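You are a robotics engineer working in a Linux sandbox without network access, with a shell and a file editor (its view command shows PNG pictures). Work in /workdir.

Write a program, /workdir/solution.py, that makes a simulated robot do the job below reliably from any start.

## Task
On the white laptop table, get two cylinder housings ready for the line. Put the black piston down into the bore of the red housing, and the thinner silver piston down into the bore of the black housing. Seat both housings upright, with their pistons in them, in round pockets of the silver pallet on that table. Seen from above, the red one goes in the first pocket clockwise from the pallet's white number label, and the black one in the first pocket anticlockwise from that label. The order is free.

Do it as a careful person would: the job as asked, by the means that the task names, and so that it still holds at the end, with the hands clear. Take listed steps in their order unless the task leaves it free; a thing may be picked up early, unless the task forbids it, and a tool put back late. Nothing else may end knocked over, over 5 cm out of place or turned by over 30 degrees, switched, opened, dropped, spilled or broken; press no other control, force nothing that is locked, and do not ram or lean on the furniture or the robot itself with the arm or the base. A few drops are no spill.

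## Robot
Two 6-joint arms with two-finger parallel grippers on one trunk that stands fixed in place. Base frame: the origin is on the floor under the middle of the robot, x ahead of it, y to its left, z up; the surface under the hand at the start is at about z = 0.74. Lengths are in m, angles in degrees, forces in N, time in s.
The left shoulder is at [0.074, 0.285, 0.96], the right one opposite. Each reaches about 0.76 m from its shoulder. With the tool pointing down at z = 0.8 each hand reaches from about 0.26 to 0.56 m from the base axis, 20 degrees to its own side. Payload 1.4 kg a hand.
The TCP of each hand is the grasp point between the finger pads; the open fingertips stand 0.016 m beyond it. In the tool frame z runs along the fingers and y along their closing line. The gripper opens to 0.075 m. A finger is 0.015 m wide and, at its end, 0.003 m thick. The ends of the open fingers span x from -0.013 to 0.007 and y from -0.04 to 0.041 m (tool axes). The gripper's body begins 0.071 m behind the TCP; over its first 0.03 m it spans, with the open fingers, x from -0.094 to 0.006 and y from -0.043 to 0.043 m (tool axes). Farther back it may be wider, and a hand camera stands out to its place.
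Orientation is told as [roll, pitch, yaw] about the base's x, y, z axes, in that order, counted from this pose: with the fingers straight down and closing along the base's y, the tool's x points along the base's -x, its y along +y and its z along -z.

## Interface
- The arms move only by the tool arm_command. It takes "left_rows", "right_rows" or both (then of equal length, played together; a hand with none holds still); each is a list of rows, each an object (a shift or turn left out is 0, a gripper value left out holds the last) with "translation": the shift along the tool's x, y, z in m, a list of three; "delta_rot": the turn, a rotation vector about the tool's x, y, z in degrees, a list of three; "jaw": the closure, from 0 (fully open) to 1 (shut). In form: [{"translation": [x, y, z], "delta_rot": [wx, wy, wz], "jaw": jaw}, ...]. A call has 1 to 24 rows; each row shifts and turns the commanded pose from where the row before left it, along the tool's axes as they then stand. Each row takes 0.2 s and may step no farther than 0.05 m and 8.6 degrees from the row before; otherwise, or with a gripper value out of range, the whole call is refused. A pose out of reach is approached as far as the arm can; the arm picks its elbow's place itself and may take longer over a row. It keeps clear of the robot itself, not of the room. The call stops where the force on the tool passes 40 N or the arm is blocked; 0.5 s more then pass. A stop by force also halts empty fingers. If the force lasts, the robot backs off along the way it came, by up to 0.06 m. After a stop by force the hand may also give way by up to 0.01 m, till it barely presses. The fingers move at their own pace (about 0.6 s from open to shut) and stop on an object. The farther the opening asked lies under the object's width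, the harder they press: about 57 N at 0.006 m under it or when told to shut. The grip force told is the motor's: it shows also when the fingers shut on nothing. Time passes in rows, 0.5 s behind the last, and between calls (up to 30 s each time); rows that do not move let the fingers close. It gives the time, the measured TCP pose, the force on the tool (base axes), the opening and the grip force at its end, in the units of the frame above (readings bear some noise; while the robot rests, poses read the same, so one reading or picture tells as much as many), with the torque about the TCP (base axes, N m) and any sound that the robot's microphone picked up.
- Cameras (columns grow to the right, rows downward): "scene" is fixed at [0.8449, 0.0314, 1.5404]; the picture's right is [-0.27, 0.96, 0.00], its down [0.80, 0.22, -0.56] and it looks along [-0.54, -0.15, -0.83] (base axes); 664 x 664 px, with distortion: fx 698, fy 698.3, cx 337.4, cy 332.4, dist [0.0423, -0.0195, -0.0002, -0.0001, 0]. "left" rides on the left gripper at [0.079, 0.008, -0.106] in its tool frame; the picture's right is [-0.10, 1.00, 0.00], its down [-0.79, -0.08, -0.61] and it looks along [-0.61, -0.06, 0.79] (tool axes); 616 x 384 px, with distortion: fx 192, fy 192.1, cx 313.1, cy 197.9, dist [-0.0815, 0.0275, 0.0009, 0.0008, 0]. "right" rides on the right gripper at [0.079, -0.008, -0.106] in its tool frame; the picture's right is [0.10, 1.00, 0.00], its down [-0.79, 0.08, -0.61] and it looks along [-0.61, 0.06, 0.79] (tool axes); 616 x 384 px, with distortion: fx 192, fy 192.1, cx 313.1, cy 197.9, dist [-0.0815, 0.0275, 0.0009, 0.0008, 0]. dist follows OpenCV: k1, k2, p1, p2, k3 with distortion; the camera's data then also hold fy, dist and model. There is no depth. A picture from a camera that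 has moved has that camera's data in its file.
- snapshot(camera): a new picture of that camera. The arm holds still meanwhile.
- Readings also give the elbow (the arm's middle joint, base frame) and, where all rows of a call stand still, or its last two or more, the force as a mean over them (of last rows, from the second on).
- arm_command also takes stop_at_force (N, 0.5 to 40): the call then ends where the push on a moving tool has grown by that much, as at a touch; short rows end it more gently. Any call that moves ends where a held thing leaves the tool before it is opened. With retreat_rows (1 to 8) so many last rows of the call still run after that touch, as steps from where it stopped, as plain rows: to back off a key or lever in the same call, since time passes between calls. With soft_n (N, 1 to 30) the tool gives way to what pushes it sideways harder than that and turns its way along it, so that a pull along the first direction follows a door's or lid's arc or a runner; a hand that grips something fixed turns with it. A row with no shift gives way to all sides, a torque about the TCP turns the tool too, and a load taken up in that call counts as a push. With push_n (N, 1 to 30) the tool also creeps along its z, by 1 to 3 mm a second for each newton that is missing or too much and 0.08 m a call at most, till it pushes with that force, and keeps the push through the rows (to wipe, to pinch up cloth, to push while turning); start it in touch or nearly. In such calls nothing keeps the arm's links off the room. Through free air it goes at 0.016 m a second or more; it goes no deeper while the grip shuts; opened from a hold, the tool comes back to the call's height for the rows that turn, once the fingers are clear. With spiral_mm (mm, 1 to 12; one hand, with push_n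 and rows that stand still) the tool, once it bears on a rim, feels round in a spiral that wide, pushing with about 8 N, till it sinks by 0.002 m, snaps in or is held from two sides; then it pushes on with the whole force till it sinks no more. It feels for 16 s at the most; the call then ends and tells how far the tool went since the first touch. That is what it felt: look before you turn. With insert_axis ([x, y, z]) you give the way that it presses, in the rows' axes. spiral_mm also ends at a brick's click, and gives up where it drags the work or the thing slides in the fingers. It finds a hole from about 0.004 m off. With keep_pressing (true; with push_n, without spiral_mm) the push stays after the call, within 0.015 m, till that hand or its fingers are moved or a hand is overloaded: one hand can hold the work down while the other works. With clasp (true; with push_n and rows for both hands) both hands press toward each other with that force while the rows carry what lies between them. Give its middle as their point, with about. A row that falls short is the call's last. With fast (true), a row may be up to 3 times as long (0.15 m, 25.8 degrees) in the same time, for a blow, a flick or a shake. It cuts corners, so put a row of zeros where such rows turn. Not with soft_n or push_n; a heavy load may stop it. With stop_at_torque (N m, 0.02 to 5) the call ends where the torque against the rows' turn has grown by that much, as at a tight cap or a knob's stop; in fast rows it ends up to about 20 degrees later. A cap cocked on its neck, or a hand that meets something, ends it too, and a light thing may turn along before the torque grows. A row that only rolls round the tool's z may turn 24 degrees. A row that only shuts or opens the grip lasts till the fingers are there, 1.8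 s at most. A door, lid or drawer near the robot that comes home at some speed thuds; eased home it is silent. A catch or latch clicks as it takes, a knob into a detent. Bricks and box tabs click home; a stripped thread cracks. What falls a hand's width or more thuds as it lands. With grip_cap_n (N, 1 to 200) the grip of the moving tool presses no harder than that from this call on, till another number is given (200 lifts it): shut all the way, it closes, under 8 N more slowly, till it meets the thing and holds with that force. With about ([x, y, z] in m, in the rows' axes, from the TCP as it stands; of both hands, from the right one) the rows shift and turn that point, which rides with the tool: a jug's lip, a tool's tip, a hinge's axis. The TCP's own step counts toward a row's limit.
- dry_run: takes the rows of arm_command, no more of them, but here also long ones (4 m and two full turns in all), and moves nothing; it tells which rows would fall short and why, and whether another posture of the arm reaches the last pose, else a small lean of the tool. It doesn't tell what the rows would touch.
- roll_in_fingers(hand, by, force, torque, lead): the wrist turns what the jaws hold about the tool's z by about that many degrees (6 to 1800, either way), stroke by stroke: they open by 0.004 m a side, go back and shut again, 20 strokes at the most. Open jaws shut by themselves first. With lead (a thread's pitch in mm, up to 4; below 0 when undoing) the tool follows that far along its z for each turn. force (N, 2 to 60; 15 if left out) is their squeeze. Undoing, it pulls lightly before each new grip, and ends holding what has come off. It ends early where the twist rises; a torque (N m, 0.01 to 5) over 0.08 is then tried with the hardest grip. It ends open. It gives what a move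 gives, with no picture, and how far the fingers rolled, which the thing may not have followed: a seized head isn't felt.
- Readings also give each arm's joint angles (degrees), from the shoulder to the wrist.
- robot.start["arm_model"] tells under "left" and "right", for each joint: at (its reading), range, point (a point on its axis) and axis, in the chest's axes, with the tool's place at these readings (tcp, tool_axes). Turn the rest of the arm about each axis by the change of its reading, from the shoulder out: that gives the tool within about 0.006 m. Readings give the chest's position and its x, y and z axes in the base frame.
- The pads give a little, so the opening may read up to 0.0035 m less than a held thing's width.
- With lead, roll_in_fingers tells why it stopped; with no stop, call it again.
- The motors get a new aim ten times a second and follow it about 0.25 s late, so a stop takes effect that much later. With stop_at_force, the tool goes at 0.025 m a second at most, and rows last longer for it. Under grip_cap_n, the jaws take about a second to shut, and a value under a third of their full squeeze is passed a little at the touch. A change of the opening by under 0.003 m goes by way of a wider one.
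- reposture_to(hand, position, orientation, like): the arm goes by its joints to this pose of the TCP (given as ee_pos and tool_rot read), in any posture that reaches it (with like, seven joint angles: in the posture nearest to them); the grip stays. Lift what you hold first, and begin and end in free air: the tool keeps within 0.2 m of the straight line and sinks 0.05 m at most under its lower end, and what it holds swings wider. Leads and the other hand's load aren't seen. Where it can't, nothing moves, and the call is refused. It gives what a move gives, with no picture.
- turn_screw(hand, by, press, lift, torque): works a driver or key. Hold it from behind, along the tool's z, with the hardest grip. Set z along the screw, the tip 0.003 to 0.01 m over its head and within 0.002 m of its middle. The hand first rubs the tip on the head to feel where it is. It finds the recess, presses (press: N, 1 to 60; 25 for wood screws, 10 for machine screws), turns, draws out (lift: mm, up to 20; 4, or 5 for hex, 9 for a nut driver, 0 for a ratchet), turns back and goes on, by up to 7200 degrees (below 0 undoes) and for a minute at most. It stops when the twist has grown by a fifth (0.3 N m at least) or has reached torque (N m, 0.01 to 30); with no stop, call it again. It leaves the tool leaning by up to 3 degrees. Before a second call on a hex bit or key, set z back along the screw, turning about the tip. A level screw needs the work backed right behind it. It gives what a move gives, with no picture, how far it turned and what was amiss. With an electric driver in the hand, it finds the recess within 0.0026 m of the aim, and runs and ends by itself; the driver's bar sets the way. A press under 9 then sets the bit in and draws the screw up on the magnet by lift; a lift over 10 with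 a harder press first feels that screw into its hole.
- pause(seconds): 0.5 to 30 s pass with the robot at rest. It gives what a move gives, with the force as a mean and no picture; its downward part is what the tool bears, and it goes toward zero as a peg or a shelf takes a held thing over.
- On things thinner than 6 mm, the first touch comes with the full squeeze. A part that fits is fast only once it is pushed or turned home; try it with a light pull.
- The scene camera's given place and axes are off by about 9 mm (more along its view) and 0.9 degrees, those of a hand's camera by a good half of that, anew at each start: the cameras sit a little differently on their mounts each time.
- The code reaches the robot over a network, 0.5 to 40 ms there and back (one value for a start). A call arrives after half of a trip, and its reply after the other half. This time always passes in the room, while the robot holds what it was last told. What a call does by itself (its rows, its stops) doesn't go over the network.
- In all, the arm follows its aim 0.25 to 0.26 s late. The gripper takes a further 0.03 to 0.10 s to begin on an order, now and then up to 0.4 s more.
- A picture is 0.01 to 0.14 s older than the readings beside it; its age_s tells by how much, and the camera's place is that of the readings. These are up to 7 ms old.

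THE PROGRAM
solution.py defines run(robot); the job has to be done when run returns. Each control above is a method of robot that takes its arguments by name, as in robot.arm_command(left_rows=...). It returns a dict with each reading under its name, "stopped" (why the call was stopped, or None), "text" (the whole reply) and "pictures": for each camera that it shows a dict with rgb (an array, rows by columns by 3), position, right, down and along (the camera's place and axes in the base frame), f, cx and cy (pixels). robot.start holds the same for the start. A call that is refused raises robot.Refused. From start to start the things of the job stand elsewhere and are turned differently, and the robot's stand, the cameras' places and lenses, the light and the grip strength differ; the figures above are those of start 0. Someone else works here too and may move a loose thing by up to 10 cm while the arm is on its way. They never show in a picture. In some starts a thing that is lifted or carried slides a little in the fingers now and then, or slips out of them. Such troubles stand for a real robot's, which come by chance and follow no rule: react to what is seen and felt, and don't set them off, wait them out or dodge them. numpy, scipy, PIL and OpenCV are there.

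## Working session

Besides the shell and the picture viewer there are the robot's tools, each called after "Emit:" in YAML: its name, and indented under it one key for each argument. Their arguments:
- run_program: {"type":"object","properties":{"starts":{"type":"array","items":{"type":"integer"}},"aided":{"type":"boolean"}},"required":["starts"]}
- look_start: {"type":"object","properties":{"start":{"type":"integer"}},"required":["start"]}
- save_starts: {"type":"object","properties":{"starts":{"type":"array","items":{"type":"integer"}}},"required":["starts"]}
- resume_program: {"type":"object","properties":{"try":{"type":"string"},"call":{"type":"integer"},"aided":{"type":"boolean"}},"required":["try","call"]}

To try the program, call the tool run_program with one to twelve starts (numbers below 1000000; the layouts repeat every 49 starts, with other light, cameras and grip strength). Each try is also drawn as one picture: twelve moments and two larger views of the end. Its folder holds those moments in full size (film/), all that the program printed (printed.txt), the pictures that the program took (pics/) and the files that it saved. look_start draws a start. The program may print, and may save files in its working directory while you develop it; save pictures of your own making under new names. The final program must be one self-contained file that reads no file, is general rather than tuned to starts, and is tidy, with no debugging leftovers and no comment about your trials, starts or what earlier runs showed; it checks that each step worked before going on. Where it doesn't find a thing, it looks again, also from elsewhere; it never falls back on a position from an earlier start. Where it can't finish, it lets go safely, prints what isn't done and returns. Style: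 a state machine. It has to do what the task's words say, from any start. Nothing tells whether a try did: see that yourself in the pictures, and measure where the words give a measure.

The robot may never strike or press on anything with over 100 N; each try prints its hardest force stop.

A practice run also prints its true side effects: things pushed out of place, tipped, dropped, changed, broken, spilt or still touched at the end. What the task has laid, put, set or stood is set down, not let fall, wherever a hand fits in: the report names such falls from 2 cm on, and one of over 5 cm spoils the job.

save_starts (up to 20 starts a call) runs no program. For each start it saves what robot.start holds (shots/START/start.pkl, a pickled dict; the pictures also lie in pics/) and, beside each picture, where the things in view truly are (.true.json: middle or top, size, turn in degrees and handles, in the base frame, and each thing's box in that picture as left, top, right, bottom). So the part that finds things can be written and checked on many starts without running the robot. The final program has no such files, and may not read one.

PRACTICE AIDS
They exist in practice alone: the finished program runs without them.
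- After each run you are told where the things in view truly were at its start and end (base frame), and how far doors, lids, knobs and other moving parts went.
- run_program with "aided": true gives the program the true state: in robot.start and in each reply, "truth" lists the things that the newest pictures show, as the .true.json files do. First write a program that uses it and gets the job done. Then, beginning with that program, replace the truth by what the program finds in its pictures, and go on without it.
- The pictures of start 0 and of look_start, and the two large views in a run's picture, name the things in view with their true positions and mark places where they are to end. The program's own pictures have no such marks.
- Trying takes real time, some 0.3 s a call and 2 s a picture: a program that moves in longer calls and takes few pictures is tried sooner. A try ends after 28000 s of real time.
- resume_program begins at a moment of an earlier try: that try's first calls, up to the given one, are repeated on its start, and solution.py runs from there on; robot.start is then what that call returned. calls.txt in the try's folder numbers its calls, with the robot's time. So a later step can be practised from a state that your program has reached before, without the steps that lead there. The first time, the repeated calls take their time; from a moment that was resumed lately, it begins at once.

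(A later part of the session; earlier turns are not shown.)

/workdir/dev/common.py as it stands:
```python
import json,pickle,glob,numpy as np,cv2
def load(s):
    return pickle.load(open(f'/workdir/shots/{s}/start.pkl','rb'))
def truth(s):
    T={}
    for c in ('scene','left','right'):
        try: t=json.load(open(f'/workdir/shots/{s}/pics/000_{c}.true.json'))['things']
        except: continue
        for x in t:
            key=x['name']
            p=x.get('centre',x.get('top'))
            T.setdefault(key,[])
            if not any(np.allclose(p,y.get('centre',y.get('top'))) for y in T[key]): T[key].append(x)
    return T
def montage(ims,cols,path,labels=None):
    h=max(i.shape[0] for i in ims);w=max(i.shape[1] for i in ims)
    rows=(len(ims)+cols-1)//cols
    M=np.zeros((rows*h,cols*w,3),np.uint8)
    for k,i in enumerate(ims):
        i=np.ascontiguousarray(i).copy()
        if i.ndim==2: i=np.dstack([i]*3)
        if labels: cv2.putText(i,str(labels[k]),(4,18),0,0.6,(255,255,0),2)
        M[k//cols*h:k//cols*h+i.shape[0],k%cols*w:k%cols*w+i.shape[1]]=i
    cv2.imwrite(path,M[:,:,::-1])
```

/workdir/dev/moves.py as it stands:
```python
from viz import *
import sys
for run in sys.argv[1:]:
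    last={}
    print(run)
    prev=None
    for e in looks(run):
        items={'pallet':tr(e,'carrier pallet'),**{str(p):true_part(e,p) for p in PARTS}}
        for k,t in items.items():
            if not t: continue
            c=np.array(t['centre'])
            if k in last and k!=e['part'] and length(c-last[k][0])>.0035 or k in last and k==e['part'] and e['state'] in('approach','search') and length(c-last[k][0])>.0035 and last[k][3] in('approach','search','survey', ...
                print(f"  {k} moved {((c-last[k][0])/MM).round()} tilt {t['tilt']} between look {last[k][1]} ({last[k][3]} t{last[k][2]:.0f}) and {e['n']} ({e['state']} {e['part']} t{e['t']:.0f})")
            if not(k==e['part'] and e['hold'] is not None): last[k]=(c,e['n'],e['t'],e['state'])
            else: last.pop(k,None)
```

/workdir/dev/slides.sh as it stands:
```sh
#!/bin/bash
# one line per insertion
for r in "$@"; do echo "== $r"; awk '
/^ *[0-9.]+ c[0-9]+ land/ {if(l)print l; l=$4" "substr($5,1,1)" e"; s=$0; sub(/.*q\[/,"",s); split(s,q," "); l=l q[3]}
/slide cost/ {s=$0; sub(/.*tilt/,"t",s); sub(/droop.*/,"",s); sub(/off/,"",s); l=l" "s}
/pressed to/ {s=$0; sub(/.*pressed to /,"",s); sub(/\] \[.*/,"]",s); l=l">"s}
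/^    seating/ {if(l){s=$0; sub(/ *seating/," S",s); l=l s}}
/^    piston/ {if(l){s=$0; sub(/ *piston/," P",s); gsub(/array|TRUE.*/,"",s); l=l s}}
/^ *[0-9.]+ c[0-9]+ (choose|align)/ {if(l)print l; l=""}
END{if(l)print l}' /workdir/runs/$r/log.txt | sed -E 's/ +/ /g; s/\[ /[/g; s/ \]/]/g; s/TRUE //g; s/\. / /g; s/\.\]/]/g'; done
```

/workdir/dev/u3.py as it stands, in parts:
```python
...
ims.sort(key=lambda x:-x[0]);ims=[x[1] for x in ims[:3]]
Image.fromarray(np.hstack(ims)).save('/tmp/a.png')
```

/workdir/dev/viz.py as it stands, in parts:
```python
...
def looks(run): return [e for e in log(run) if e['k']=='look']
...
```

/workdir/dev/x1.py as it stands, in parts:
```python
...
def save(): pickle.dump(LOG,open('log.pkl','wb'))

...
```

Emit:
run_program:
  starts: [107,31,24,15,44,36,8,48]
  aided: true

```text
start 107: the program ran to its end; ended at 430 s after 232 calls; force stops 0; side effects: none; picture: runs/017_start107/film.png
truly, at the start (base frame, m): large piston middle [0.61, -0.204, 0.752], turned 57.0 degrees; housing red top [0.588, -0.293, 0.743], turned 112.0 degrees; small piston middle [0.51, -0.245, 0.752], turned -127.0 degrees; housing black top [0.357, -0.058, 0.743], turned -12.0 degrees; large-bore housing middle [0.588, -0.293, 0.752], turned 102.0 degrees; fourth pocket of pallet 04 top [0.293, 0.047, 0.777], turned 138.0 degrees; small-bore housing middle [0.357, -0.058, 0.752], turned 82.0 degrees; second pocket of pallet 04 top [0.219, -0.035, 0.777], turned 138.0 degrees; carrier pallet middle [0.281, -0.018, 0.76], turned 138.0 degrees; network plug tab middle [0.344, -0.25, 0.765], turned to -0.0 degrees (shut 0.0, open 18.0); network plug middle [0.344, -0.25, 0.754], turned -137.0 degrees; laptop middle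 [0.228, -0.413, 0.752], turned -137.0 degrees; laptop lid middle [0.358, -0.553, 0.869], turned to 125.1 degrees (shut 0.0, open 135.0); network lead middle [0.514, -0.081, 0.745]; large-bore housing middle [0.516, -0.375, 0.752], turned 135.0 degrees
truly, at the end (base frame, m): large piston middle [0.295, 0.046, 0.795], turned 102.0 degrees; housing red top [0.296, 0.043, 0.783], turned 176.0 degrees; small piston middle [0.22, -0.033, 0.792], turned -123.0 degrees; housing black top [0.22, -0.033, 0.78], turned 51.0 degrees; large-bore housing middle [0.296, 0.044, 0.793], turned 167.0 degrees; fourth pocket of pallet 04 top [0.295, 0.048, 0.777], turned 137.0 degrees; small-bore housing middle [0.22, -0.033, 0.789], turned 145.0 degrees; second pocket of pallet 04 top [0.219, -0.033, 0.777], turned 137.0 degrees; laptop lid middle [0.358, -0.553, 0.869], turned to 125.1 degrees (shut 0.0, open 135.0); laptop middle [0.228, -0.413, 0.752], turned -137.0 degrees; network plug tab middle [0.344, -0.25, 0.765], turned to -0.0 degrees (shut 0.0, open 18.0); network plug middle [0.344, -0.25, 0.754], turned -137.0 degrees
truly, parts that move: network plug tab turns from 0 (shut) to 18 (open) degrees: -0 at the start, -0 to -0 on the way, -0 at the end; laptop lid turns from 0 (shut) to 135 (open) degrees: 125.1 at the start, 125.1 to 125.1 on the way, 125.1 at the end; air pressure knob turns from 0 (shut) to 240 (open) degrees: 180 at the start, 180 to 180 on the way, 180 at the end
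the red housing is not seated
the red housing is not seated
the red housing is not seated
the red housing is not seated
the red housing is not seated
the red housing is not seated
the red housing is not seated
the red housing is not seated
the red housing is not seated
the red housing is not seated
the red housing is not seated
the red housing is not seated
the red housing is not seated
the red housing is not seated
the red housing is not seated
the red housing is not seated
Not done: the red housing is not in its place.

start 31: the program ran to its end; ended at 279 s after 157 calls; force stops 0; side effects: none; picture: runs/017_start31/film.png
truly, at the start (base frame, m): large piston middle [0.772, -0.161, 0.752], turned -13.0 degrees; housing red top [0.632, -0.321, 0.743], turned -161.0 degrees; small piston middle [0.506, -0.322, 0.752], turned 142.0 degrees; housing black top [0.497, -0.149, 0.755], turned -28.0 degrees; large-bore housing middle [0.632, -0.321, 0.752], turned -171.0 degrees; fourth pocket of pallet 04 top [0.463, -0.03, 0.777], turned -43.0 degrees; small-bore housing middle [0.493, -0.148, 0.764], turned 68.0 degrees; second pocket of pallet 04 top [0.539, 0.051, 0.777], turned -43.0 degrees; network plug tab middle [0.379, -0.285, 0.765], turned to -0.0 degrees (shut 0.0, open 18.0); network plug middle [0.379, -0.285, 0.754], turned -137.0 degrees; carrier pallet middle [0.477, 0.034, 0.76], turned -43.0 degrees; laptop middle [0.263, -0.448, 0.752], turned -137.0 degrees; laptop lid middle [0.394, -0.588, 0.869], turned to 125.2 degrees (shut 0.0, open 135.0); network lead middle [0.551, -0.12, 0.746]; large-bore housing middle [0.552, -0.41, 0.752], turned 135.0 degrees
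truly, at the end (base frame, m): large piston middle [0.464, -0.03, 0.792], turned 1.0 degrees; housing red top [0.464, -0.031, 0.78], turned -130.0 degrees; small piston middle [0.54, 0.052, 0.792], turned -122.0 degrees; housing black top [0.54, 0.051, 0.78], turned -59.0 degrees; large-bore housing middle [0.464, -0.031, 0.789], turned -140.0 degrees; fourth pocket of pallet 04 top [0.464, -0.03, 0.777], turned -43.0 degrees; small-bore housing middle [0.54, 0.051, 0.789], turned 35.0 degrees; second pocket of pallet 04 top [0.54, 0.051, 0.777], turned -43.0 degrees; laptop lid middle [0.394, -0.589, 0.868], turned to 125.3 degrees (shut 0.0, open 135.0); laptop middle [0.263, -0.448, 0.752], turned -137.0 degrees; network plug tab middle [0.379, -0.285, 0.765], turned to -0.0 degrees (shut 0.0, open 18.0); network plug middle [0.379, -0.285, 0.754], turned -137.0 degrees
truly, parts that move: network plug tab turns from 0 (shut) to 18 (open) degrees: -0 at the start, -0 to -0 on the way, -0 at the end; laptop lid turns from 0 (shut) to 135 (open) degrees: 125.2 at the start, 125.2 to 125.3 on the way, 125.3 at the end; air pressure knob turns from 0 (shut) to 240 (open) degrees: 180 at the start, 180 to 180 on the way, 180 at the end
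Done: both housings are in their pockets, each with its piston.

start 24: the program ran to its end; ended at 255 s after 164 calls; force stops 0; side effects: none; picture: runs/017_start24/film.png
truly, at the start (base frame, m): large piston middle [0.741, -0.13, 0.752], turned -40.0 degrees; housing red top [0.561, -0.257, 0.743], turned -174.0 degrees; small piston middle [0.535, -0.322, 0.752], turned -43.0 degrees; housing black top [0.605, -0.325, 0.743], turned -173.0 degrees; large-bore housing middle [0.561, -0.257, 0.752], turned 176.0 degrees; fourth pocket of pallet 04 top [0.399, -0.168, 0.777], turned -43.0 degrees; small-bore housing middle [0.605, -0.325, 0.752], turned -79.0 degrees; second pocket of pallet 04 top [0.475, -0.087, 0.777], turned -43.0 degrees; laptop lid middle [0.394, -0.588, 0.869], turned to 125.1 degrees (shut 0.0, open 135.0); network plug tab middle [0.379, -0.285, 0.765], turned to -0.0 degrees (shut 0.0, open 18.0); laptop middle [0.263, -0.448, 0.752], turned -137.0 degrees; network plug middle [0.379, -0.285, 0.754], turned -137.0 degrees; large-bore housing middle [0.552, -0.41, 0.752], turned 135.0 degrees; carrier pallet middle [0.412, -0.104, 0.76], turned -43.0 degrees; network lead middle [0.549, -0.116, 0.745]
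truly, at the end (base frame, m): large piston middle [0.398, -0.168, 0.792], turned -23.0 degrees; housing red top [0.398, -0.168, 0.78], turned -156.0 degrees; small piston middle [0.476, -0.086, 0.792], turned 6.0 degrees; housing black top [0.475, -0.086, 0.78], turned -137.0 degrees; large-bore housing middle [0.398, -0.168, 0.789], turned -166.0 degrees; fourth pocket of pallet 04 top [0.399, -0.168, 0.777], turned -43.0 degrees; small-bore housing middle [0.475, -0.086, 0.789], turned -43.0 degrees; second pocket of pallet 04 top [0.475, -0.087, 0.777], turned -43.0 degrees; laptop lid middle [0.394, -0.588, 0.869], turned to 125.1 degrees (shut 0.0, open 135.0); laptop middle [0.263, -0.448, 0.752], turned -137.0 degrees; network plug tab middle [0.379, -0.285, 0.765], turned to -0.0 degrees (shut 0.0, open 18.0); network plug middle [0.379, -0.285, 0.754], turned -137.0 degrees
truly, parts that move: laptop lid turns from 0 (shut) to 135 (open) degrees: 125.1 at the start, 125.1 to 125.1 on the way, 125.1 at the end; network plug tab turns from 0 (shut) to 18 (open) degrees: -0 at the start, -0 to -0 on the way, -0 at the end; air pressure knob turns from 0 (shut) to 240 (open) degrees: 180 at the start, 180 to 180 on the way, 180 at the end
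Done: both housings are in their pockets, each with its piston.

start 15: the program ran to its end; ended at 780 s after 329 calls; force stops 0; side effects: none; picture: runs/017_start15/film.png
truly, at the start (base frame, m): large piston middle [0.557, -0.174, 0.752], turned -127.0 degrees; housing red top [0.663, -0.218, 0.743], turned 17.0 degrees; small piston middle [0.597, -0.378, 0.752], turned 112.0 degrees; housing black top [0.377, -0.137, 0.76], turned -53.0 degrees; large-bore housing middle [0.663, -0.218, 0.752], turned 7.0 degrees; fourth pocket of pallet 04 top [0.479, 0.162, 0.777], turned 113.0 degrees; small-bore housing middle [0.385, -0.132, 0.76], turned -53.0 degrees; second pocket of pallet 04 top [0.376, 0.119, 0.777], turned 113.0 degrees; network plug tab middle [0.379, -0.215, 0.765], turned to -0.0 degrees (shut 0.0, open 18.0); network plug middle [0.379, -0.214, 0.754], turned -137.0 degrees; laptop middle [0.263, -0.378, 0.752], turned -137.0 degrees; carrier pallet middle [0.44, 0.109, 0.76], turned 113.0 degrees; large-bore housing middle [0.552, -0.339, 0.752], turned 135.0 degrees; laptop lid middle [0.394, -0.518, 0.869], turned to 125.1 degrees (shut 0.0, open 135.0); network lead middle [0.549, -0.046, 0.745]
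truly, at the end (base frame, m): large piston middle [0.485, 0.164, 0.792], turned -68.0 degrees; housing red top [0.486, 0.164, 0.78], turned 57.0 degrees; small piston middle [0.385, 0.12, 0.792], turned -107.0 degrees; housing black top [0.386, 0.12, 0.78], turned 156.0 degrees; large-bore housing middle [0.486, 0.164, 0.789], turned 47.0 degrees; fourth pocket of pallet 04 top [0.487, 0.164, 0.777], turned 114.0 degrees; small-bore housing middle [0.386, 0.12, 0.789], turned -110.0 degrees; second pocket of pallet 04 top [0.385, 0.12, 0.777], turned 114.0 degrees; laptop lid middle [0.394, -0.518, 0.869], turned to 125.1 degrees (shut 0.0, open 135.0); laptop middle [0.263, -0.378, 0.752], turned -137.0 degrees; network plug tab middle [0.379, -0.215, 0.765], turned to -0.0 degrees (shut 0.0, open 18.0)
truly, parts that move: network plug tab turns from 0 (shut) to 18 (open) degrees: -0 at the start, -0 to -0 on the way, -0 at the end; laptop lid turns from 0 (shut) to 135 (open) degrees: 125.1 at the start, 125.1 to 125.1 on the way, 125.1 at the end; air pressure knob turns from 0 (shut) to 240 (open) degrees: 180 at the start, 180 to 180 on the way, 180 at the end
the red housing is not seated
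Not done: the red housing is not in its place.

start 44: the program ran to its end; ended at 656 s after 252 calls; force stops 0; side effects: none; picture: runs/017_start44/film.png
truly, at the start (base frame, m): large piston middle [0.554, -0.272, 0.752], turned 47.0 degrees; housing red top [0.612, -0.131, 0.743], turned 105.0 degrees; small piston middle [0.511, -0.375, 0.752], turned 0.0 degrees; housing black top [0.4, -0.131, 0.75], turned -90.0 degrees; large-bore housing middle [0.612, -0.131, 0.752], turned 95.0 degrees; fourth pocket of pallet 04 top [0.456, 0.038, 0.777], turned 32.0 degrees; small-bore housing middle [0.4, -0.134, 0.759], turned 3.0 degrees; second pocket of pallet 04 top [0.398, 0.133, 0.777], turned 32.0 degrees; large-bore housing middle [0.481, -0.339, 0.752], turned 135.0 degrees; laptop lid middle [0.323, -0.518, 0.869], turned to 125.1 degrees (shut 0.0, open 135.0); network plug tab middle [0.308, -0.215, 0.765], turned to -0.0 degrees (shut 0.0, open 18.0); network plug middle [0.309, -0.214, 0.754], turned -137.0 degrees; carrier pallet middle [0.397, 0.068, 0.76], turned 32.0 degrees; laptop middle [0.192, -0.378, 0.752], turned -137.0 degrees; network lead middle [0.481, -0.049, 0.746]; charging lead middle [0.334, -0.618, 0.745]
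truly, at the end (base frame, m): large piston middle [0.456, 0.038, 0.792], turned 78.0 degrees; housing red top [0.455, 0.037, 0.78], turned 132.0 degrees; small piston middle [0.511, -0.375, 0.752], turned 0.0 degrees; housing black top [0.398, 0.133, 0.78], turned -66.0 degrees; large-bore housing middle [0.455, 0.037, 0.789], turned 122.0 degrees; fourth pocket of pallet 04 top [0.456, 0.038, 0.777], turned 32.0 degrees; small-bore housing middle [0.398, 0.133, 0.789], turned 28.0 degrees; second pocket of pallet 04 top [0.398, 0.133, 0.777], turned 32.0 degrees; laptop lid middle [0.323, -0.518, 0.868], turned to 125.2 degrees (shut 0.0, open 135.0); laptop middle [0.192, -0.378, 0.752], turned -137.0 degrees; network plug tab middle [0.308, -0.215, 0.765], turned to -0.0 degrees (shut 0.0, open 18.0); network plug middle [0.309, -0.214, 0.754], turned -137.0 degrees; charging lead middle [0.334, -0.618, 0.745]; large-bore housing middle [0.481, -0.339, 0.752], turned 135.0 degrees
truly, parts that move: laptop lid turns from 0 (shut) to 135 (open) degrees: 125.1 at the start, 125.1 to 125.2 on the way, 125.2 at the end; network plug tab turns from 0 (shut) to 18 (open) degrees: -0 at the start, -0 to -0 on the way, -0 at the end; air pressure knob turns from 0 (shut) to 240 (open) degrees: 180 at the start, 180 to 180 on the way, 180 at the end
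search: out of reach
recover: out of reach
recover: out of reach
recover: out of reach
recover: out of reach
recover: out of reach
recover: out of reach
recover: out of reach
recover: out of reach
Not done: the silver piston is not in its place.

start 36: the program ran to its end; ended at 268 s after 160 calls; force stops 1, the hardest at 40 N; side effects: none; picture: runs/017_start36/film.png
truly, at the start (base frame, m): large piston middle [0.655, -0.207, 0.752], turned 73.0 degrees; housing red top [0.624, -0.284, 0.743], turned -128.0 degrees; small piston middle [0.555, -0.308, 0.752], turned 168.0 degrees; housing black top [0.418, -0.237, 0.744], turned 133.0 degrees; large-bore housing middle [0.624, -0.284, 0.752], turned -138.0 degrees; fourth pocket of pallet 04 top [0.339, -0.176, 0.777], turned -43.0 degrees; small-bore housing middle [0.418, -0.236, 0.754], turned -133.0 degrees; second pocket of pallet 04 top [0.415, -0.095, 0.777], turned -43.0 degrees; network plug tab middle [0.379, -0.285, 0.765], turned to -0.0 degrees (shut 0.0, open 18.0); network plug middle [0.379, -0.285, 0.754], turned -137.0 degrees; carrier pallet middle [0.352, -0.112, 0.76], turned -43.0 degrees; laptop middle [0.263, -0.448, 0.752], turned -137.0 degrees; laptop lid middle [0.394, -0.588, 0.869], turned to 125.1 degrees (shut 0.0, open 135.0); large-bore housing middle [0.552, -0.41, 0.752], turned 135.0 degrees; network lead middle [0.55, -0.117, 0.745]
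truly, at the end (base frame, m): large piston middle [0.347, -0.169, 0.792], turned 86.0 degrees; housing red top [0.348, -0.169, 0.78], turned -27.0 degrees; small piston middle [0.42, -0.084, 0.792], turned -135.0 degrees; housing black top [0.42, -0.084, 0.78], turned -7.0 degrees; large-bore housing middle [0.348, -0.169, 0.789], turned -37.0 degrees; fourth pocket of pallet 04 top [0.348, -0.17, 0.777], turned -40.0 degrees; small-bore housing middle [0.42, -0.084, 0.789], turned 87.0 degrees; second pocket of pallet 04 top [0.42, -0.085, 0.777], turned -40.0 degrees; laptop lid middle [0.394, -0.588, 0.868], turned to 125.5 degrees (shut 0.0, open 135.0); laptop middle [0.262, -0.448, 0.752], turned -137.0 degrees; network plug tab middle [0.377, -0.284, 0.765], turned to -0.0 degrees (shut 0.0, open 18.0); network plug middle [0.377, -0.284, 0.754], turned -137.0 degrees
truly, parts that move: network plug tab turns from 0 (shut) to 18 (open) degrees: -0 at the start, -0 to -0 on the way, -0 at the end; laptop lid turns from 0 (shut) to 135 (open) degrees: 125.1 at the start, 125.1 to 125.5 on the way, 125.5 at the end; air pressure knob turns from 0 (shut) to 240 (open) degrees: 180 at the start, 180 to 180 on the way, 180 at the end
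grip: stopped in row 1 (right hand): the force on the tool passed its limit at 40 N (the readings are from after the stop); the commanded pose is now the measured one
recover: stopped in row 2 (right hand): the held thing left the tool; the commanded pose is now the measured one
Done: both housings are in their pockets, each with its piston.

start 8: the program ran to its end; ended at 912 s after 382 calls; force stops 0; side effects: pallet was pushed out of place; laptop was pushed out of place; net lead was pushed out of place; picture: runs/017_start8/film.png
truly, at the start (base frame, m): large piston middle [0.714, -0.096, 0.752], turned -177.0 degrees; housing red top [0.58, -0.279, 0.743], turned -59.0 degrees; small piston middle [0.524, -0.438, 0.752], turned 98.0 degrees; housing black top [0.444, -0.175, 0.743], turned -90.0 degrees; large-bore housing middle [0.58, -0.279, 0.752], turned -69.0 degrees; fourth pocket of pallet 04 top [0.426, -0.037, 0.777], turned 12.0 degrees; small-bore housing middle [0.444, -0.175, 0.752], turned 4.0 degrees; second pocket of pallet 04 top [0.402, 0.072, 0.777], turned 12.0 degrees; network plug tab middle [0.344, -0.25, 0.765], turned to -0.0 degrees (shut 0.0, open 18.0); network plug middle [0.344, -0.25, 0.754], turned -137.0 degrees; carrier pallet middle [0.381, 0.011, 0.76], turned 12.0 degrees; laptop middle [0.228, -0.413, 0.752], turned -137.0 degrees; laptop lid middle [0.358, -0.553, 0.869], turned to 125.1 degrees (shut 0.0, open 135.0); large-bore housing middle [0.516, -0.375, 0.752], turned 135.0 degrees; network lead middle [0.514, -0.081, 0.745]
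truly, at the end (base frame, m): large piston middle [0.569, -0.274, 0.752], turned -2.0 degrees; housing red top [0.573, -0.119, 0.78], turned -64.0 degrees; small piston middle [0.547, -0.446, 0.752], turned 112.0 degrees; housing black top [0.652, -0.197, 0.78], turned -121.0 degrees; large-bore housing middle [0.573, -0.119, 0.789], turned -74.0 degrees; fourth pocket of pallet 04 top [0.573, -0.119, 0.777], turned -135.0 degrees; small-bore housing middle [0.652, -0.197, 0.789], turned -27.0 degrees; second pocket of pallet 04 top [0.651, -0.197, 0.777], turned -135.0 degrees; laptop lid middle [0.394, -0.586, 0.855], turned to 135.0 degrees (shut 0.0, open 135.0); laptop middle [0.319, -0.393, 0.752], turned -159.0 degrees; network plug tab middle [0.487, -0.284, 0.765], turned to -0.0 degrees (shut 0.0, open 18.0); network plug middle [0.488, -0.284, 0.754], turned -159.0 degrees
truly, parts that move: network plug tab turns from 0 (shut) to 18 (open) degrees: -0 at the start, -0 to -0 on the way, -0 at the end; laptop lid turns from 0 (shut) to 135 (open) degrees: 125.1 at the start, 125.1 to 135 on the way, 135 at the end; air pressure knob turns from 0 (shut) to 240 (open) degrees: 180 at the start, 180 to 180 on the way, 180 at the end
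the red housing is not seated
the red housing is not seated
approach: out of reach
Not done: the silver piston is not in its place.

start 48: the program ran to its end; ended at 636 s after 329 calls; force stops 0; side effects: none; picture: runs/017_start48/film.png
truly, at the start (base frame, m): large piston middle [0.723, -0.103, 0.752], turned -59.0 degrees; housing red top [0.67, -0.185, 0.743], turned 33.0 degrees; small piston middle [0.497, -0.241, 0.752], turned 8.0 degrees; housing black top [0.581, -0.234, 0.743], turned -98.0 degrees; large-bore housing middle [0.67, -0.185, 0.752], turned 23.0 degrees; fourth pocket of pallet 04 top [0.304, -0.078, 0.777], turned -55.0 degrees; small-bore housing middle [0.581, -0.234, 0.752], turned -4.0 degrees; second pocket of pallet 04 top [0.395, -0.015, 0.777], turned -55.0 degrees; carrier pallet middle [0.331, -0.018, 0.76], turned -55.0 degrees; network plug tab middle [0.344, -0.25, 0.765], turned to -0.0 degrees (shut 0.0, open 18.0); network plug middle [0.344, -0.25, 0.754], turned -137.0 degrees; laptop middle [0.228, -0.413, 0.752], turned -137.0 degrees; network lead middle [0.514, -0.081, 0.745]; large-bore housing middle [0.516, -0.375, 0.752], turned 135.0 degrees; laptop lid middle [0.358, -0.553, 0.869], turned to 125.1 degrees (shut 0.0, open 135.0)
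truly, at the end (base frame, m): large piston middle [0.168, -0.533, 0.771], turned -172.0 degrees; housing red top [0.306, -0.077, 0.78], turned -68.0 degrees; small piston middle [0.395, -0.014, 0.792], turned 34.0 degrees; housing black top [0.395, -0.014, 0.78], turned -63.0 degrees; large-bore housing middle [0.306, -0.077, 0.789], turned -78.0 degrees; fourth pocket of pallet 04 top [0.305, -0.078, 0.777], turned -55.0 degrees; small-bore housing middle [0.395, -0.014, 0.789], turned 31.0 degrees; second pocket of pallet 04 top [0.396, -0.014, 0.777], turned -55.0 degrees; laptop lid middle [0.358, -0.553, 0.868], turned to 125.3 degrees (shut 0.0, open 135.0); laptop middle [0.228, -0.413, 0.752], turned -137.0 degrees; network plug tab middle [0.344, -0.25, 0.765], turned to -0.0 degrees (shut 0.0, open 18.0); network plug middle [0.344, -0.25, 0.754], turned -137.0 degrees
truly, parts that move: network plug tab turns from 0 (shut) to 18 (open) degrees: -0 at the start, -0 to -0 on the way, -0 at the end; laptop lid turns from 0 (shut) to 135 (open) degrees: 125.1 at the start, 125.1 to 125.3 on the way, 125.3 at the end; air pressure knob turns from 0 (shut) to 240 (open) degrees: 180 at the start, 180 to 180 on the way, 180 at the end
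the red housing is not seated
the black piston is not seated
Not done: the black piston is not in its place.
```

```bash
cd /workdir/dev; ./slides.sh 017_start107 017_start15 017_start48 017_start8| cut -c1-230 | awk '{n++; if(n<60)print}'; python moves.py 017_start{107,31,24,15,44,36,8,48}
```

```text
017_start107
  red housing moved [ 0. -4.  4.] tilt 9 between look 23 (align t170) and 24 (inspect black piston t190)
017_start31
017_start24
  black housing moved [45. 82.  0.] tilt 0 between look 4 (approach t58) and 5 (approach black housing t61)
017_start15
  pallet moved [3. 5. 0.] tilt 0 between look 27 (align t191) and 28 (inspect red housing t206)
  pallet moved [ 6. -3.  0.] tilt 0 between look 41 (align t448) and 42 (inspect black housing t461)
  red housing moved [ 4. -2.  0.] tilt 0 between look 41 (align t448) and 42 (inspect black housing t461)
017_start44
  black piston moved [61. 61.  0.] tilt 0 between look 17 (inspect t138) and 18 (approach silver piston t153)
017_start36
  black housing moved [-6. -7. -2.] tilt 0 between look 6 (approach t61) and 7 (approach black housing t73)
  red housing moved [49. 37.  0.] tilt 0 between look 13 (inspect t115) and 14 (approach red housing t122)
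  pallet moved [7. 6. 0.] tilt 0 between look 22 (align t151) and 23 (inspect red housing t173)
  black housing moved [5. 8. 0.] tilt 0 between look 22 (align t151) and 23 (inspect red housing t173)
017_start8
  red housing moved [-1.  4. 24.] tilt 14 between look 30 (align t200) and 31 (inspect black piston t221)
  red housing moved [-10.  -7.  53.] tilt 31 between look 32 (search t221) and 33 (approach red housing t236)
  black piston moved [-9. -6. 52.] tilt 31 between look 32 (search t221) and 33 (approach red housing t236)
  red housing moved [-12.  -2.  31.] tilt 29 between look 33 (approach t236) and 34 (search red housing t238)
  black piston moved [-12.  -3.  30.] tilt 29 between look 33 (approach t236) and 34 (search red housing t238)
  red housing moved [-212.  -93. -145.] tilt 0 between look 34 (search t238) and 35 (search red housing t247)
  black piston moved [ 133.  -86. -146.] tilt 0 between look 34 (search t238) and 35 (search red housing t247)
  pallet moved [5. 1. 0.] tilt 0 between look 41 (align t279) and 42 (align red housing t291)
  pallet moved [7. 1. 0.] tilt 0 between look 43 (align t293) and 44 (inspect red housing t315)
  pallet moved [-2. 22.  0.] tilt 0 between look 69 (approach t698) and 70 (inspect black piston t708)
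  red housing moved [ 1. 27.  0.] tilt 0 between look 69 (approach t698) and 70 (inspect black piston t708)
  black housing moved [-9. 23.  0.] tilt 0 between look 69 (approach t698) and 70 (inspect black piston t708)
  pallet moved [-9. 10.  0.] tilt 0 between look 70 (inspect t708) and 71 (find_pallet black piston t710)
  red housing moved [-11.   7.   0.] tilt 0 between look 70 (inspect t708) and 71 (find_pallet black piston t710)
  black housing moved [-5. 10.  0.] tilt 0 between look 70 (inspect t708) and 71 (find_pallet black piston t710)
  pallet moved [3. 7. 0.] tilt 0 between look 71 (find_pallet t710) and 73 (inspect black piston t729)
  red housing moved [ 6. 10.  0.] tilt 0 between look 72 (find_pallet t718) and 73 (inspect black piston t729)
  black housing moved [0. 6. 0.] tilt 0 between look 72 (find_pallet t718) and 73 (inspect black piston t729)
  red housing moved [ 24. -20.   0.] tilt 0 between look 73 (inspect t729) and 74 (find_pallet black piston t734)
  black housing moved [ 13. -24.   0.] tilt 0 between look 73 (inspect t729) and 74 (find_pallet black piston t734)
  pallet moved [ 21. -25.   0.] tilt 0 between look 73 (inspect t729) and 75 (find_pallet black piston t737)
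  silver housing moved [-2.  3.  0.] tilt 0 between look 74 (find_pallet t734) and 75 (find_pallet black piston t737)
  pallet moved [19. 14.  0.] tilt 0 between look 77 (find_pallet t744) and 78 (find_pallet black piston t747)
  red housing moved [21. 21.  0.] tilt 0 between look 77 (find_pallet t744) and 78 (find_pallet black piston t747)
  black housing moved [12. 14.  0.] tilt 0 between look 77 (find_pallet t744) and 78 (find_pallet black piston t747)
  pallet moved [ 141. -103.    0.] tilt 0 between look 78 (find_pallet t747) and 79 (find_pallet black piston t752)
  red housing moved [146. -85.   0.] tilt 0 between look 78 (find_pallet t747) and 79 (find_pallet black piston t752)
  black housing moved [ 125. -107.    0.] tilt 0 between look 78 (find_pallet t747) and 79 (find_pallet black piston t752)
  pallet moved [8. 9. 0.] tilt 0 between look 83 (find_pallet t772) and 85 (inspect black piston t789)
  red housing moved [8. 9. 0.] tilt 0 between look 84 (find_pallet t779) and 85 (inspect black piston t789)
  black housing moved [7. 9. 0.] tilt 0 between look 84 (find_pallet t779) and 85 (inspect black piston t789)
  pallet moved [-70. -65.   0.] tilt 0 between look 85 (inspect t789) and 86 (find_pallet black piston t794)
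  red housing moved [-72. -76.   0.] tilt 0 between look 85 (inspect t789) and 86 (find_pallet black piston t794)
  black housing moved [-60. -63.   0.] tilt 0 between look 85 (inspect t789) and 86 (find_pallet black piston t794)
  silver housing moved [ -4. -12.   0.] tilt 0 between look 85 (inspect t789) and 86 (find_pallet black piston t794)
  pallet moved [41. 43.  0.] tilt 0 between look 87 (find_pallet t796) and 88 (find_pallet black piston t799)
  red housing moved [41. 75.  0.] tilt 0 between look 87 (find_pallet t796) and 88 (find_pallet black piston t799)
  black housing moved [13. 29.  0.] tilt 0 between look 87 (find_pallet t796) and 88 (find_pallet black piston t799)
  pallet moved [-2.  3.  0.] tilt 0 between look 88 (find_pallet t799) and 89 (find_pallet black piston t803)
  black housing moved [0. 5. 0.] tilt 0 between look 88 (find_pallet t799) and 89 (find_pallet black piston t803)
  pallet moved [40.  7.  0.] tilt 0 between look 89 (find_pallet t803) and 90 (inspect black housing t807)
  red housing moved [ 40. -15.   0.] tilt 0 between look 89 (find_pallet t803) and 90 (inspect black housing t807)
  pallet moved [-5.  1.  0.] tilt 0 between look 90 (inspect t807) and 91 (find_pallet black housing t810)
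  red housing moved [-5.  3.  0.] tilt 0 between look 90 (inspect t807) and 91 (find_pallet black housing t810)
  pallet moved [ 31. -48.   0.] tilt 0 between look 91 (find_pallet t810) and 92 (find_pallet black housing t815)
  red housing moved [-30.  26.   0.] tilt 0 between look 91 (find_pallet t810) and 92 (find_pallet black housing t815)
  black piston moved [ 24. -19.   0.] tilt 0 between look 91 (find_pallet t810) and 92 (find_pallet black housing t815)
  pallet moved [-21. -18.   0.] tilt 0 between look 97 (inspect t848) and 98 (find_pallet black housing t852)
  red housing moved [-46. -23.   0.] tilt 0 between look 97 (inspect t848) and 98 (find_pallet black housing t852)
  black piston moved [ 1. -7.  0.] tilt 0 between look 97 (inspect t848) and 98 (find_pallet black housing t852)
  pallet moved [36. 36.  0.] tilt 0 between look 99 (find_pallet t854) and 100 (find_pallet black housing t857)
  red housing moved [36. 35.  0.] tilt 0 between look 99 (find_pallet t854) and 100 (find_pallet black housing t857)
  pallet moved [  8. -47.   0.] tilt 0 between look 102 (find_pallet t864) and 103 (find_pallet black housing t870)
  red housing moved [-31. -89.   0.] tilt 0 between look 102 (find_pallet t864) and 103 (find_pallet black housing t870)
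  silver housing moved [24.  4.  0.] tilt 0 between look 102 (find_pallet t864) and 103 (find_pallet black housing t870)
  black piston moved [ 27. -25.   0.] tilt 0 between look 102 (find_pallet t864) and 103 (find_pallet black housing t870)
  silver piston moved [23. -8.  0.] tilt 0 between look 102 (find_pallet t864) and 103 (find_pallet black housing t870)
  pallet moved [7. 4. 0.] tilt 0 between look 106 (find_pallet t886) and 108 (inspect black housing t903)
  red housing moved [6. 1. 0.] tilt 0 between look 107 (find_pallet t894) and 108 (inspect black housing t903)
017_start48
  black piston moved [ -6. -43.   0.] tilt 0 between look 28 (approach t193) and 29 (approach black piston t212)
  red housing moved [15. 10. 19.] tilt 19 between look 38 (align t248) and 39 (inspect black piston t264)
  red housing moved [-24. -89. -56.] tilt 180 between look 40 (search t264) and 41 (approach red housing t279)
  black piston moved [-148. -466.  -40.] tilt 105 between look 40 (search t264) and 41 (approach red housing t279)
  black piston moved [-4.  1.  0.] tilt 105 between look 41 (approach t279) and 42 (search red housing t281)bash: ./slides.sh: Permission denied
```

```bash
cd /workdir/dev; bash slides.sh 017_start107 017_start15 017_start48 017_start8 017_start36 017_start31 017_start24 017_start44| cut -c1-200 | uniq | awk '{n++; if(n<70)print}'
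```

```text
== 017_start107
red h e90 t 8 [-8.9 0.2 13.7] >[-7 -0.1 1.6]>[3 -0.1 1.5]>[3.8 -0.4 -1.2] S 0.72 [1 0 12] t0
black h e91 t 8 [-9 -0.3 13] >[-8.4 -0.5 3.2]>[1 -0.5 3.3]>[1.3 -0.2 3.8]>[3.6 -0.1 3.7]>[4.6 0.1 0.7] S 0.38 [1 0 12] t0
black p e91 t 20 [-8.1 -1.6 11.4] >[-6.4 -2.1 -0.8]>[6.3 -2 -5.2]>[0.3 -1.1 -6.7] S -0.82 [1 -4 16] t9
silver p e87 t 20 [-5.4 -0.2 8.7] >[-7 0.1 0.6]>[-5.4 0.4 0.1]>[-2.6 0.7 -0.8]>[5.2 0.3 -7.3]>[4.1 0.9 -10.9] S 0.10 [1 0 12] t0 S 0.59 [1 0 12] t0 P True (([-0.5, 1 , 0]), 12.5) 
== 017_start15
red h e53 t 8 [-8.6 -0.4 15.3] >[-7 0.3 3]>[2.5 0.5 1.5]>[7.6 0.4 0.9] S 1.23 [0 -1 12] t0
black h e136 t 8 [-8.2 0.3 12.7] >[-4.8 -0.4 4]>[5.2 -2.8 3]>[6.2 -3.7 1.6] S 0.67 [-1 0 12] t0
red h e64 t 8 [-7.1 -0.1 12.4] >[-7 -0.4 1.4]>[3.2 -0.8 1.1]>[4.4 -0.7 -1.3] S 0.67 [1 0 12] t0
black p e85 t 20 [-8.5 0.6 7.6] >[-6.5 -0.1 -0.8]>[3.5 -0.7 -10]>[1.2 -1.4 -9.9] S 0.78 [0 0 12] t0 P True (([0.5, -0.5, -1]), 11.1) 
silver p e66 t 20 [-6 -0.4 9.4] >[-2.4 -1 -1.7]>[4.7 -0.9 -9.6]>[3.6 -0.7 -9.2] S 0.32 [1 0 12] t0 P True (([0 , 0.5, 1]), 12.8) 
== 017_start48
black h e74 t 8 [-9.4 0.3 13.4] >[-7.1 0.2 2.7]>[0.9 0.4 2.1]>[1.3 0.6 2.2]>[1.6 -0.2 2.4]>[2.2 0.2 -0.1] S 0.54 [0 1 12] t0
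red h e135 t 8 [-4.4 -0 14.8] >[-6.3 0.1 2.7]>[3.5 1.4 1.6]>[4.1 2.4 -1] S 0.58 [1 0 12] t0
silver p e78 t 20 [-3.7 -0.2 11.8] >[-5.6 -0.5 -1.1]>[6.9 -0.6 -5.5]>[1.1 -2.2 -8.8] S 0.55 [-1 0 12] t0 P True (([-1 , -0.5, 2]), 12.8) 
black p e127 t 20 [-8.9 -0.1 9.4] >[-4.8 0.6 -0.5]>[5.5 3.2 -5.6]>[1.4 3.8 -6.7] S -1.00 [15 10 31] t19
red h e87 t 8 [-6.2 -0 14.5] >[-7.9 -0.8 0.5]>[1.5 -0.7 -0.1]>[1.9 -0.6 -0.3]>[3 -0.7 0.3]>[4.8 -0.9 -2.4] S 0.57 [1 1 12] t0
== 017_start8
black h e53 t 8 [-5 0.2 15.9] >[-6.3 -0.1 5.6]>[9.4 -0.2 5.6]>[9.9 -0.2 3.2]
black h e52 t 8 [-6.1 0.3 15.1] >[-6.7 0.8 2.2]>[2.9 1.3 2.3]>[3.2 1.2 -0.2] S 0.70 [1 0 12] t0
red h e71 t 8 [-8 0.2 12.6] >[-7 0.6 2.1]>[2.4 0.3 1]>[2.9 0.3 -1.5] S 0.64 [1 1 12] t0
black p e104 t 20 [-6.3 0.3 10.6] >[-3.5 1.1 0.2]>[6.5 1.1 -6.3]>[2.2 0.3 -9.1] S -1.00 [-1 4 36] t14
red h e72 t 8 [-6.4 0.4 15.3] >[-8 1.4 1.4]>[-0.7 1.6 2.4]>[5 2.4 2.7]>[6.5 4.4 2.5]
red h e69 t 8 [-4.5 0.2 19.7] >[-5.6 -0.4 2.3]>[1.1 -0.6 3.2]>[7.6 -0.5 2.5]>[9.1 0.8 2.9] S -0.74 [-1 1 15] t8
red h e66 t 8 [-7.1 -0.4 11.9] >[-6.5 0.4 2.6]>[2.3 0.4 1.8]>[3.2 0.6 -0.7] S 0.54 [0 1 12] t0
== 017_start36
black h e74 t 8 [-7.4 -0.3 14.4] >[-7.5 0.9 5.4]>[-0.5 1.3 4.7]>[2.3 0.8 4.7]>[1.8 1.4 1.7] S 0.52 [0 1 12] t0
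red h e138 t 8 [-4.7 0.4 15.8] >[-5.1 2.6 3.8]>[1.9 4.7 3.1]>[5.9 6.6 3.4]>[8.8 7.8 1.7] S 0.62 [0 1 12] t0
silver p e87 t 20 [-6.2 1.3 12.4] >[-4.3 2.5 -0.7]>[2.5 2 -9.4]>[1.6 1.7 -9.7] S 0.45 [0 1 12] t0 P True (([1 , 0.5, 0]), 12.8) 
black p e124 t 20 [-6.9 0.3 9.2] >[-4.4 1 -0.7]>[4.6 2 -7.9]>[3.3 2.1 -6.5] S 0.49 [0 1 12] t0 P True (([0., 0., -2]), 11.4) 
== 017_start31
black h e54 t 8 [-5 0.1 15.5] >[-6 -0.5 2]>[5.6 -0.8 0.6]>[6.5 -0.7 -1.3] S 0.87 [1 1 12] t0
red h e52 t 8 [-6.9 0.3 13.9] >[-5.4 0.1 1.2]>[2.9 -0.4 0.7]>[4 -0.7 -1.8] S 0.41 [1 0 12] t0
silver p e57 t 12 [-6.3 0.3 10] >[-5.7 -0.1 -0.6]>[4.3 -0.6 -10.1]>[3.2 0.2 -11.3] S 0.86 [0 0 12] t0 P True (([1., 1., 1]), 12.8) 
black p e100 t 20 [-8.2 -0.3 9.9] >[-5.9 -0.4 -1.5]>[6.6 -0.8 -5.8]>[2.7 -0 -7.9] S 0.61 [0 -1 12] t0 P True (([-0.5, 0.5, 0]), 11.9) 
== 017_start24
black h e55 t 8 [-4.8 -0.2 15.2] >[-5.3 -0.1 2.8]>[2.1 -0.4 1.8]>[1.2 -0.3 -0.8] S 0.58 [0 1 12] t0
red h e100 t 8 [-7.6 0.3 13.7] >[-6.3 0.1 1.3]>[3.1 0.1 0.6]>[3.7 -0.2 -2.4] S 0.42 [1 0 12] t0
silver p e75 t 20 [-7.1 0.2 9.2] >[-6.4 0.4 -0.8]>[2 0.3 -8.9]>[1.4 -0.2 -9.6] S 0.42 [0 1 12] t0 P True (([0.5, 0 , 1]), 12.8) 
black p e126 t 20 [-6.5 -0.4 10.3] >[-4.3 -0.2 -0.6]>[4.9 0.3 -8.6]>[1.2 0.7 -7.6] S 0.75 [-1 0 12] t0 P True (([-1., 0., 1]), 12.1) 
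== 017_start44
black h e52 t 8 [-5.4 -1.3 11.7] >[-5.5 -0.7 3]>[2.6 -0.3 1.6]>[3.1 0.5 -0.2] S 0.84 [0 0 12] t0
red h e68 t 8 [-7.9 -0.2 11.6] >[-6.9 -0.8 2.1]>[3.5 -0.6 1.3]>[4.1 -0.6 -0.2] S 0.63 [0 1 12] t0
black p e68 t 20 [-6.3 0 9.1] >[-5.4 -0.1 -0.2]>[5.9 -0.1 -5.6]>[1.3 -0.1 -7.7] S 0.68 [-1 -1 12] t0 P True (([1., 1., 0]), 12.1) 
```

```bash
cd /workdir/dev; cat > w1.py <<'E'
from viz import *
from PIL import Image
import sys
# w1.py run:look ... -> crops round the fingers
ims=[]
for a in sys.argv[1:]:
    run,n=a.split(':');e=looks(run)[int(n)];im=e['rgb']
    if e['kind']!='scene': im=im[60:330,170:470]
    im=cv2.resize((255*(im/255)**.7).astype(np.uint8),(420,378),interpolation=cv2.INTER_CUBIC)
    cv2.putText(im,f"{a[4:]} {e['state']} w{e.get('width',0)*1e3:.0f}",(4,14),0,.45,(255,255,0),1);ims.append(im)
while len(ims)%3 and len(ims)>3: ims.append(0*ims[0])
Image.fromarray(np.vstack([np.hstack(ims[i:i+3]) for i in range(0,len(ims),3)])).save('/tmp/a.png')
E
python w1.py 017_start48:38 017_start48:39 017_start48:41 017_start8:30 017_start8:31 017_start8:33 017_start107:23 017_start107:24 017_start107:25
for r in 48:38 8:30 107:23; do echo == $r; grep -A22 "look ${r#*:} " ../runs/017_start${r%:*}/log.txt | grep -v -E "correct|^      fit" | cut -c1-170|head -17; done
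```

```text
== 48:38
    look 38 right
    hold [ 9.2  0.5 20.6] lean 46.2 change [-0.1  0.3 -0.1] -0.7  est [-4.2 -2.3 45.3] t20 TRUE [-4. -6. 47.] t23
    pallet True moved [-0.4 -0.2  0.2]
    housing True [-0.1 -1.5 -0.3] tilt 0.2
    before nudge [-8.2  1.4  9.6]
 250.8 c153 land black piston r w7.4 q[ 30.  14. 127.  22. -29. -34.] cpu76
    slide cost 0.6 tilt 20 off [-8.9 -0.1  9.4] droop [-0.  -0.1 -0.1  0.  -0.1  0.1]
    pressed to [-4.8  0.6 -0.5] [-5.7, -2.1, 2.6]
 252.2 c154 slide black piston r w7.4 q[ 30.  17. 127.  20. -29. -34.] cpu76
    pressed to [ 5.5  3.2 -5.6] [-4.6, -1.2, 1.9]
    pressed to [ 1.4  3.8 -6.7] [4.4, 2.2, -2.0]
 260.7 c160 inspect black piston r w21.8 q[ 30.   5. 137.   9. -31. -35.] cpu76
    look 39 right
    pallet True moved [-1.9  1.6 -0.7]
    seating -1.00 TRUE [15. 10. 31.] t19
 263.6 c162 search red housing r w21.9 q[ 42.  15. 124.  17.  -0.  -2.] cpu77
    look 40 right
== 8:30
    look 30 right
    hold [13.6  0.4 20.4] lean 45.3 change [-0.6  0.3 -0.4] -1.9  est [-3.7 -1.7 45.8] t18 TRUE [-6. -2. 47.] t23
    pallet True moved [-2.4 -2.6 -0.1]
    housing True [-0.4 -0.  -0.2] tilt 0.1
    before nudge [-7.   1.3 10.3]
 204.9 c114 land black piston r w7.3 q[ 36.  28. 104.  17.  -3.  -1.] cpu76
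    slide cost 0.1 tilt 20 off [-6.3  0.3 10.6] droop [ 0.1 -0.2 -0.4  0.2 -0.  -0.2]
    pressed to [-3.5  1.1  0.2] [-2.7, -3.0, 0.6]
 206.4 c115 slide black piston r w7.3 q[ 36.  31. 102.  19.  -3.  -1.] cpu76
    pressed to [ 6.5  1.1 -6.3] [-4.9, -4.1, 0.6]
    pressed to [ 2.2  0.3 -9.1] [2.5, 1.8, -0.7]
 219.2 c121 inspect black piston r w16.6 q[ 35.  21. 115.   2.  -3.  -2.] cpu76
    look 31 right
    pallet True moved [-0.1  2.8  1.2]
    seating -1.00 TRUE [-1.  4. 36.] t14
 221.0 c123 search red housing r w16.6 q[36. 31. 97. 23. -3. -1.] cpu77
    look 32 right
== 107:23
    look 23 right
    hold [12.3  0.6 25.8] lean 33.9 change [0.1 0.2 0.1] 0.8  est [-1.9 -3.3 46.7] t21 TRUE [-3. -5. 49.] t21
    pallet True moved [ 0.6 -1.5 -0.1]
    housing True [ 0.6 -0.1 -0.1] tilt 0.0
    before nudge [-7.8  1.2 10.7]
 178.6 c95 land black piston r w7.3 q[57. 34. 91. 39.  1.  1.] cpu56
    slide cost 0.0 tilt 20 off [-8.1 -1.6 11.4] droop [-0.  -0.7  0.  -0.   0.2  0. ]
    pressed to [-6.4 -2.1 -0.8] [-0.4, 0.5, 1.2]
 180.3 c96 slide black piston r w7.3 q[57. 34. 94. 36.  1.  1.] cpu56
    pressed to [ 6.3 -2.  -5.2] [-3.9, -4.1, 0.6]
    pressed to [ 0.3 -1.1 -6.7] [3.9, 4.5, -0.4]
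 188.0 c101 inspect black piston r w24.5 q[ 57.  21. 108.  21.   1.   1.] cpu56
    look 24 right
    pallet True moved [-1.6  2.4 -0.5]
    seating -0.82 TRUE [ 1. -4. 16.] t9
 189.5 c103 choose black piston r w24.5 q[ 59.  23. 113.  11.   2.   3.] cpu57
 189.5 c103 approach red housing r w24.5 q[ 59.  23. 113.  11.   2.   3.] cpu59
```

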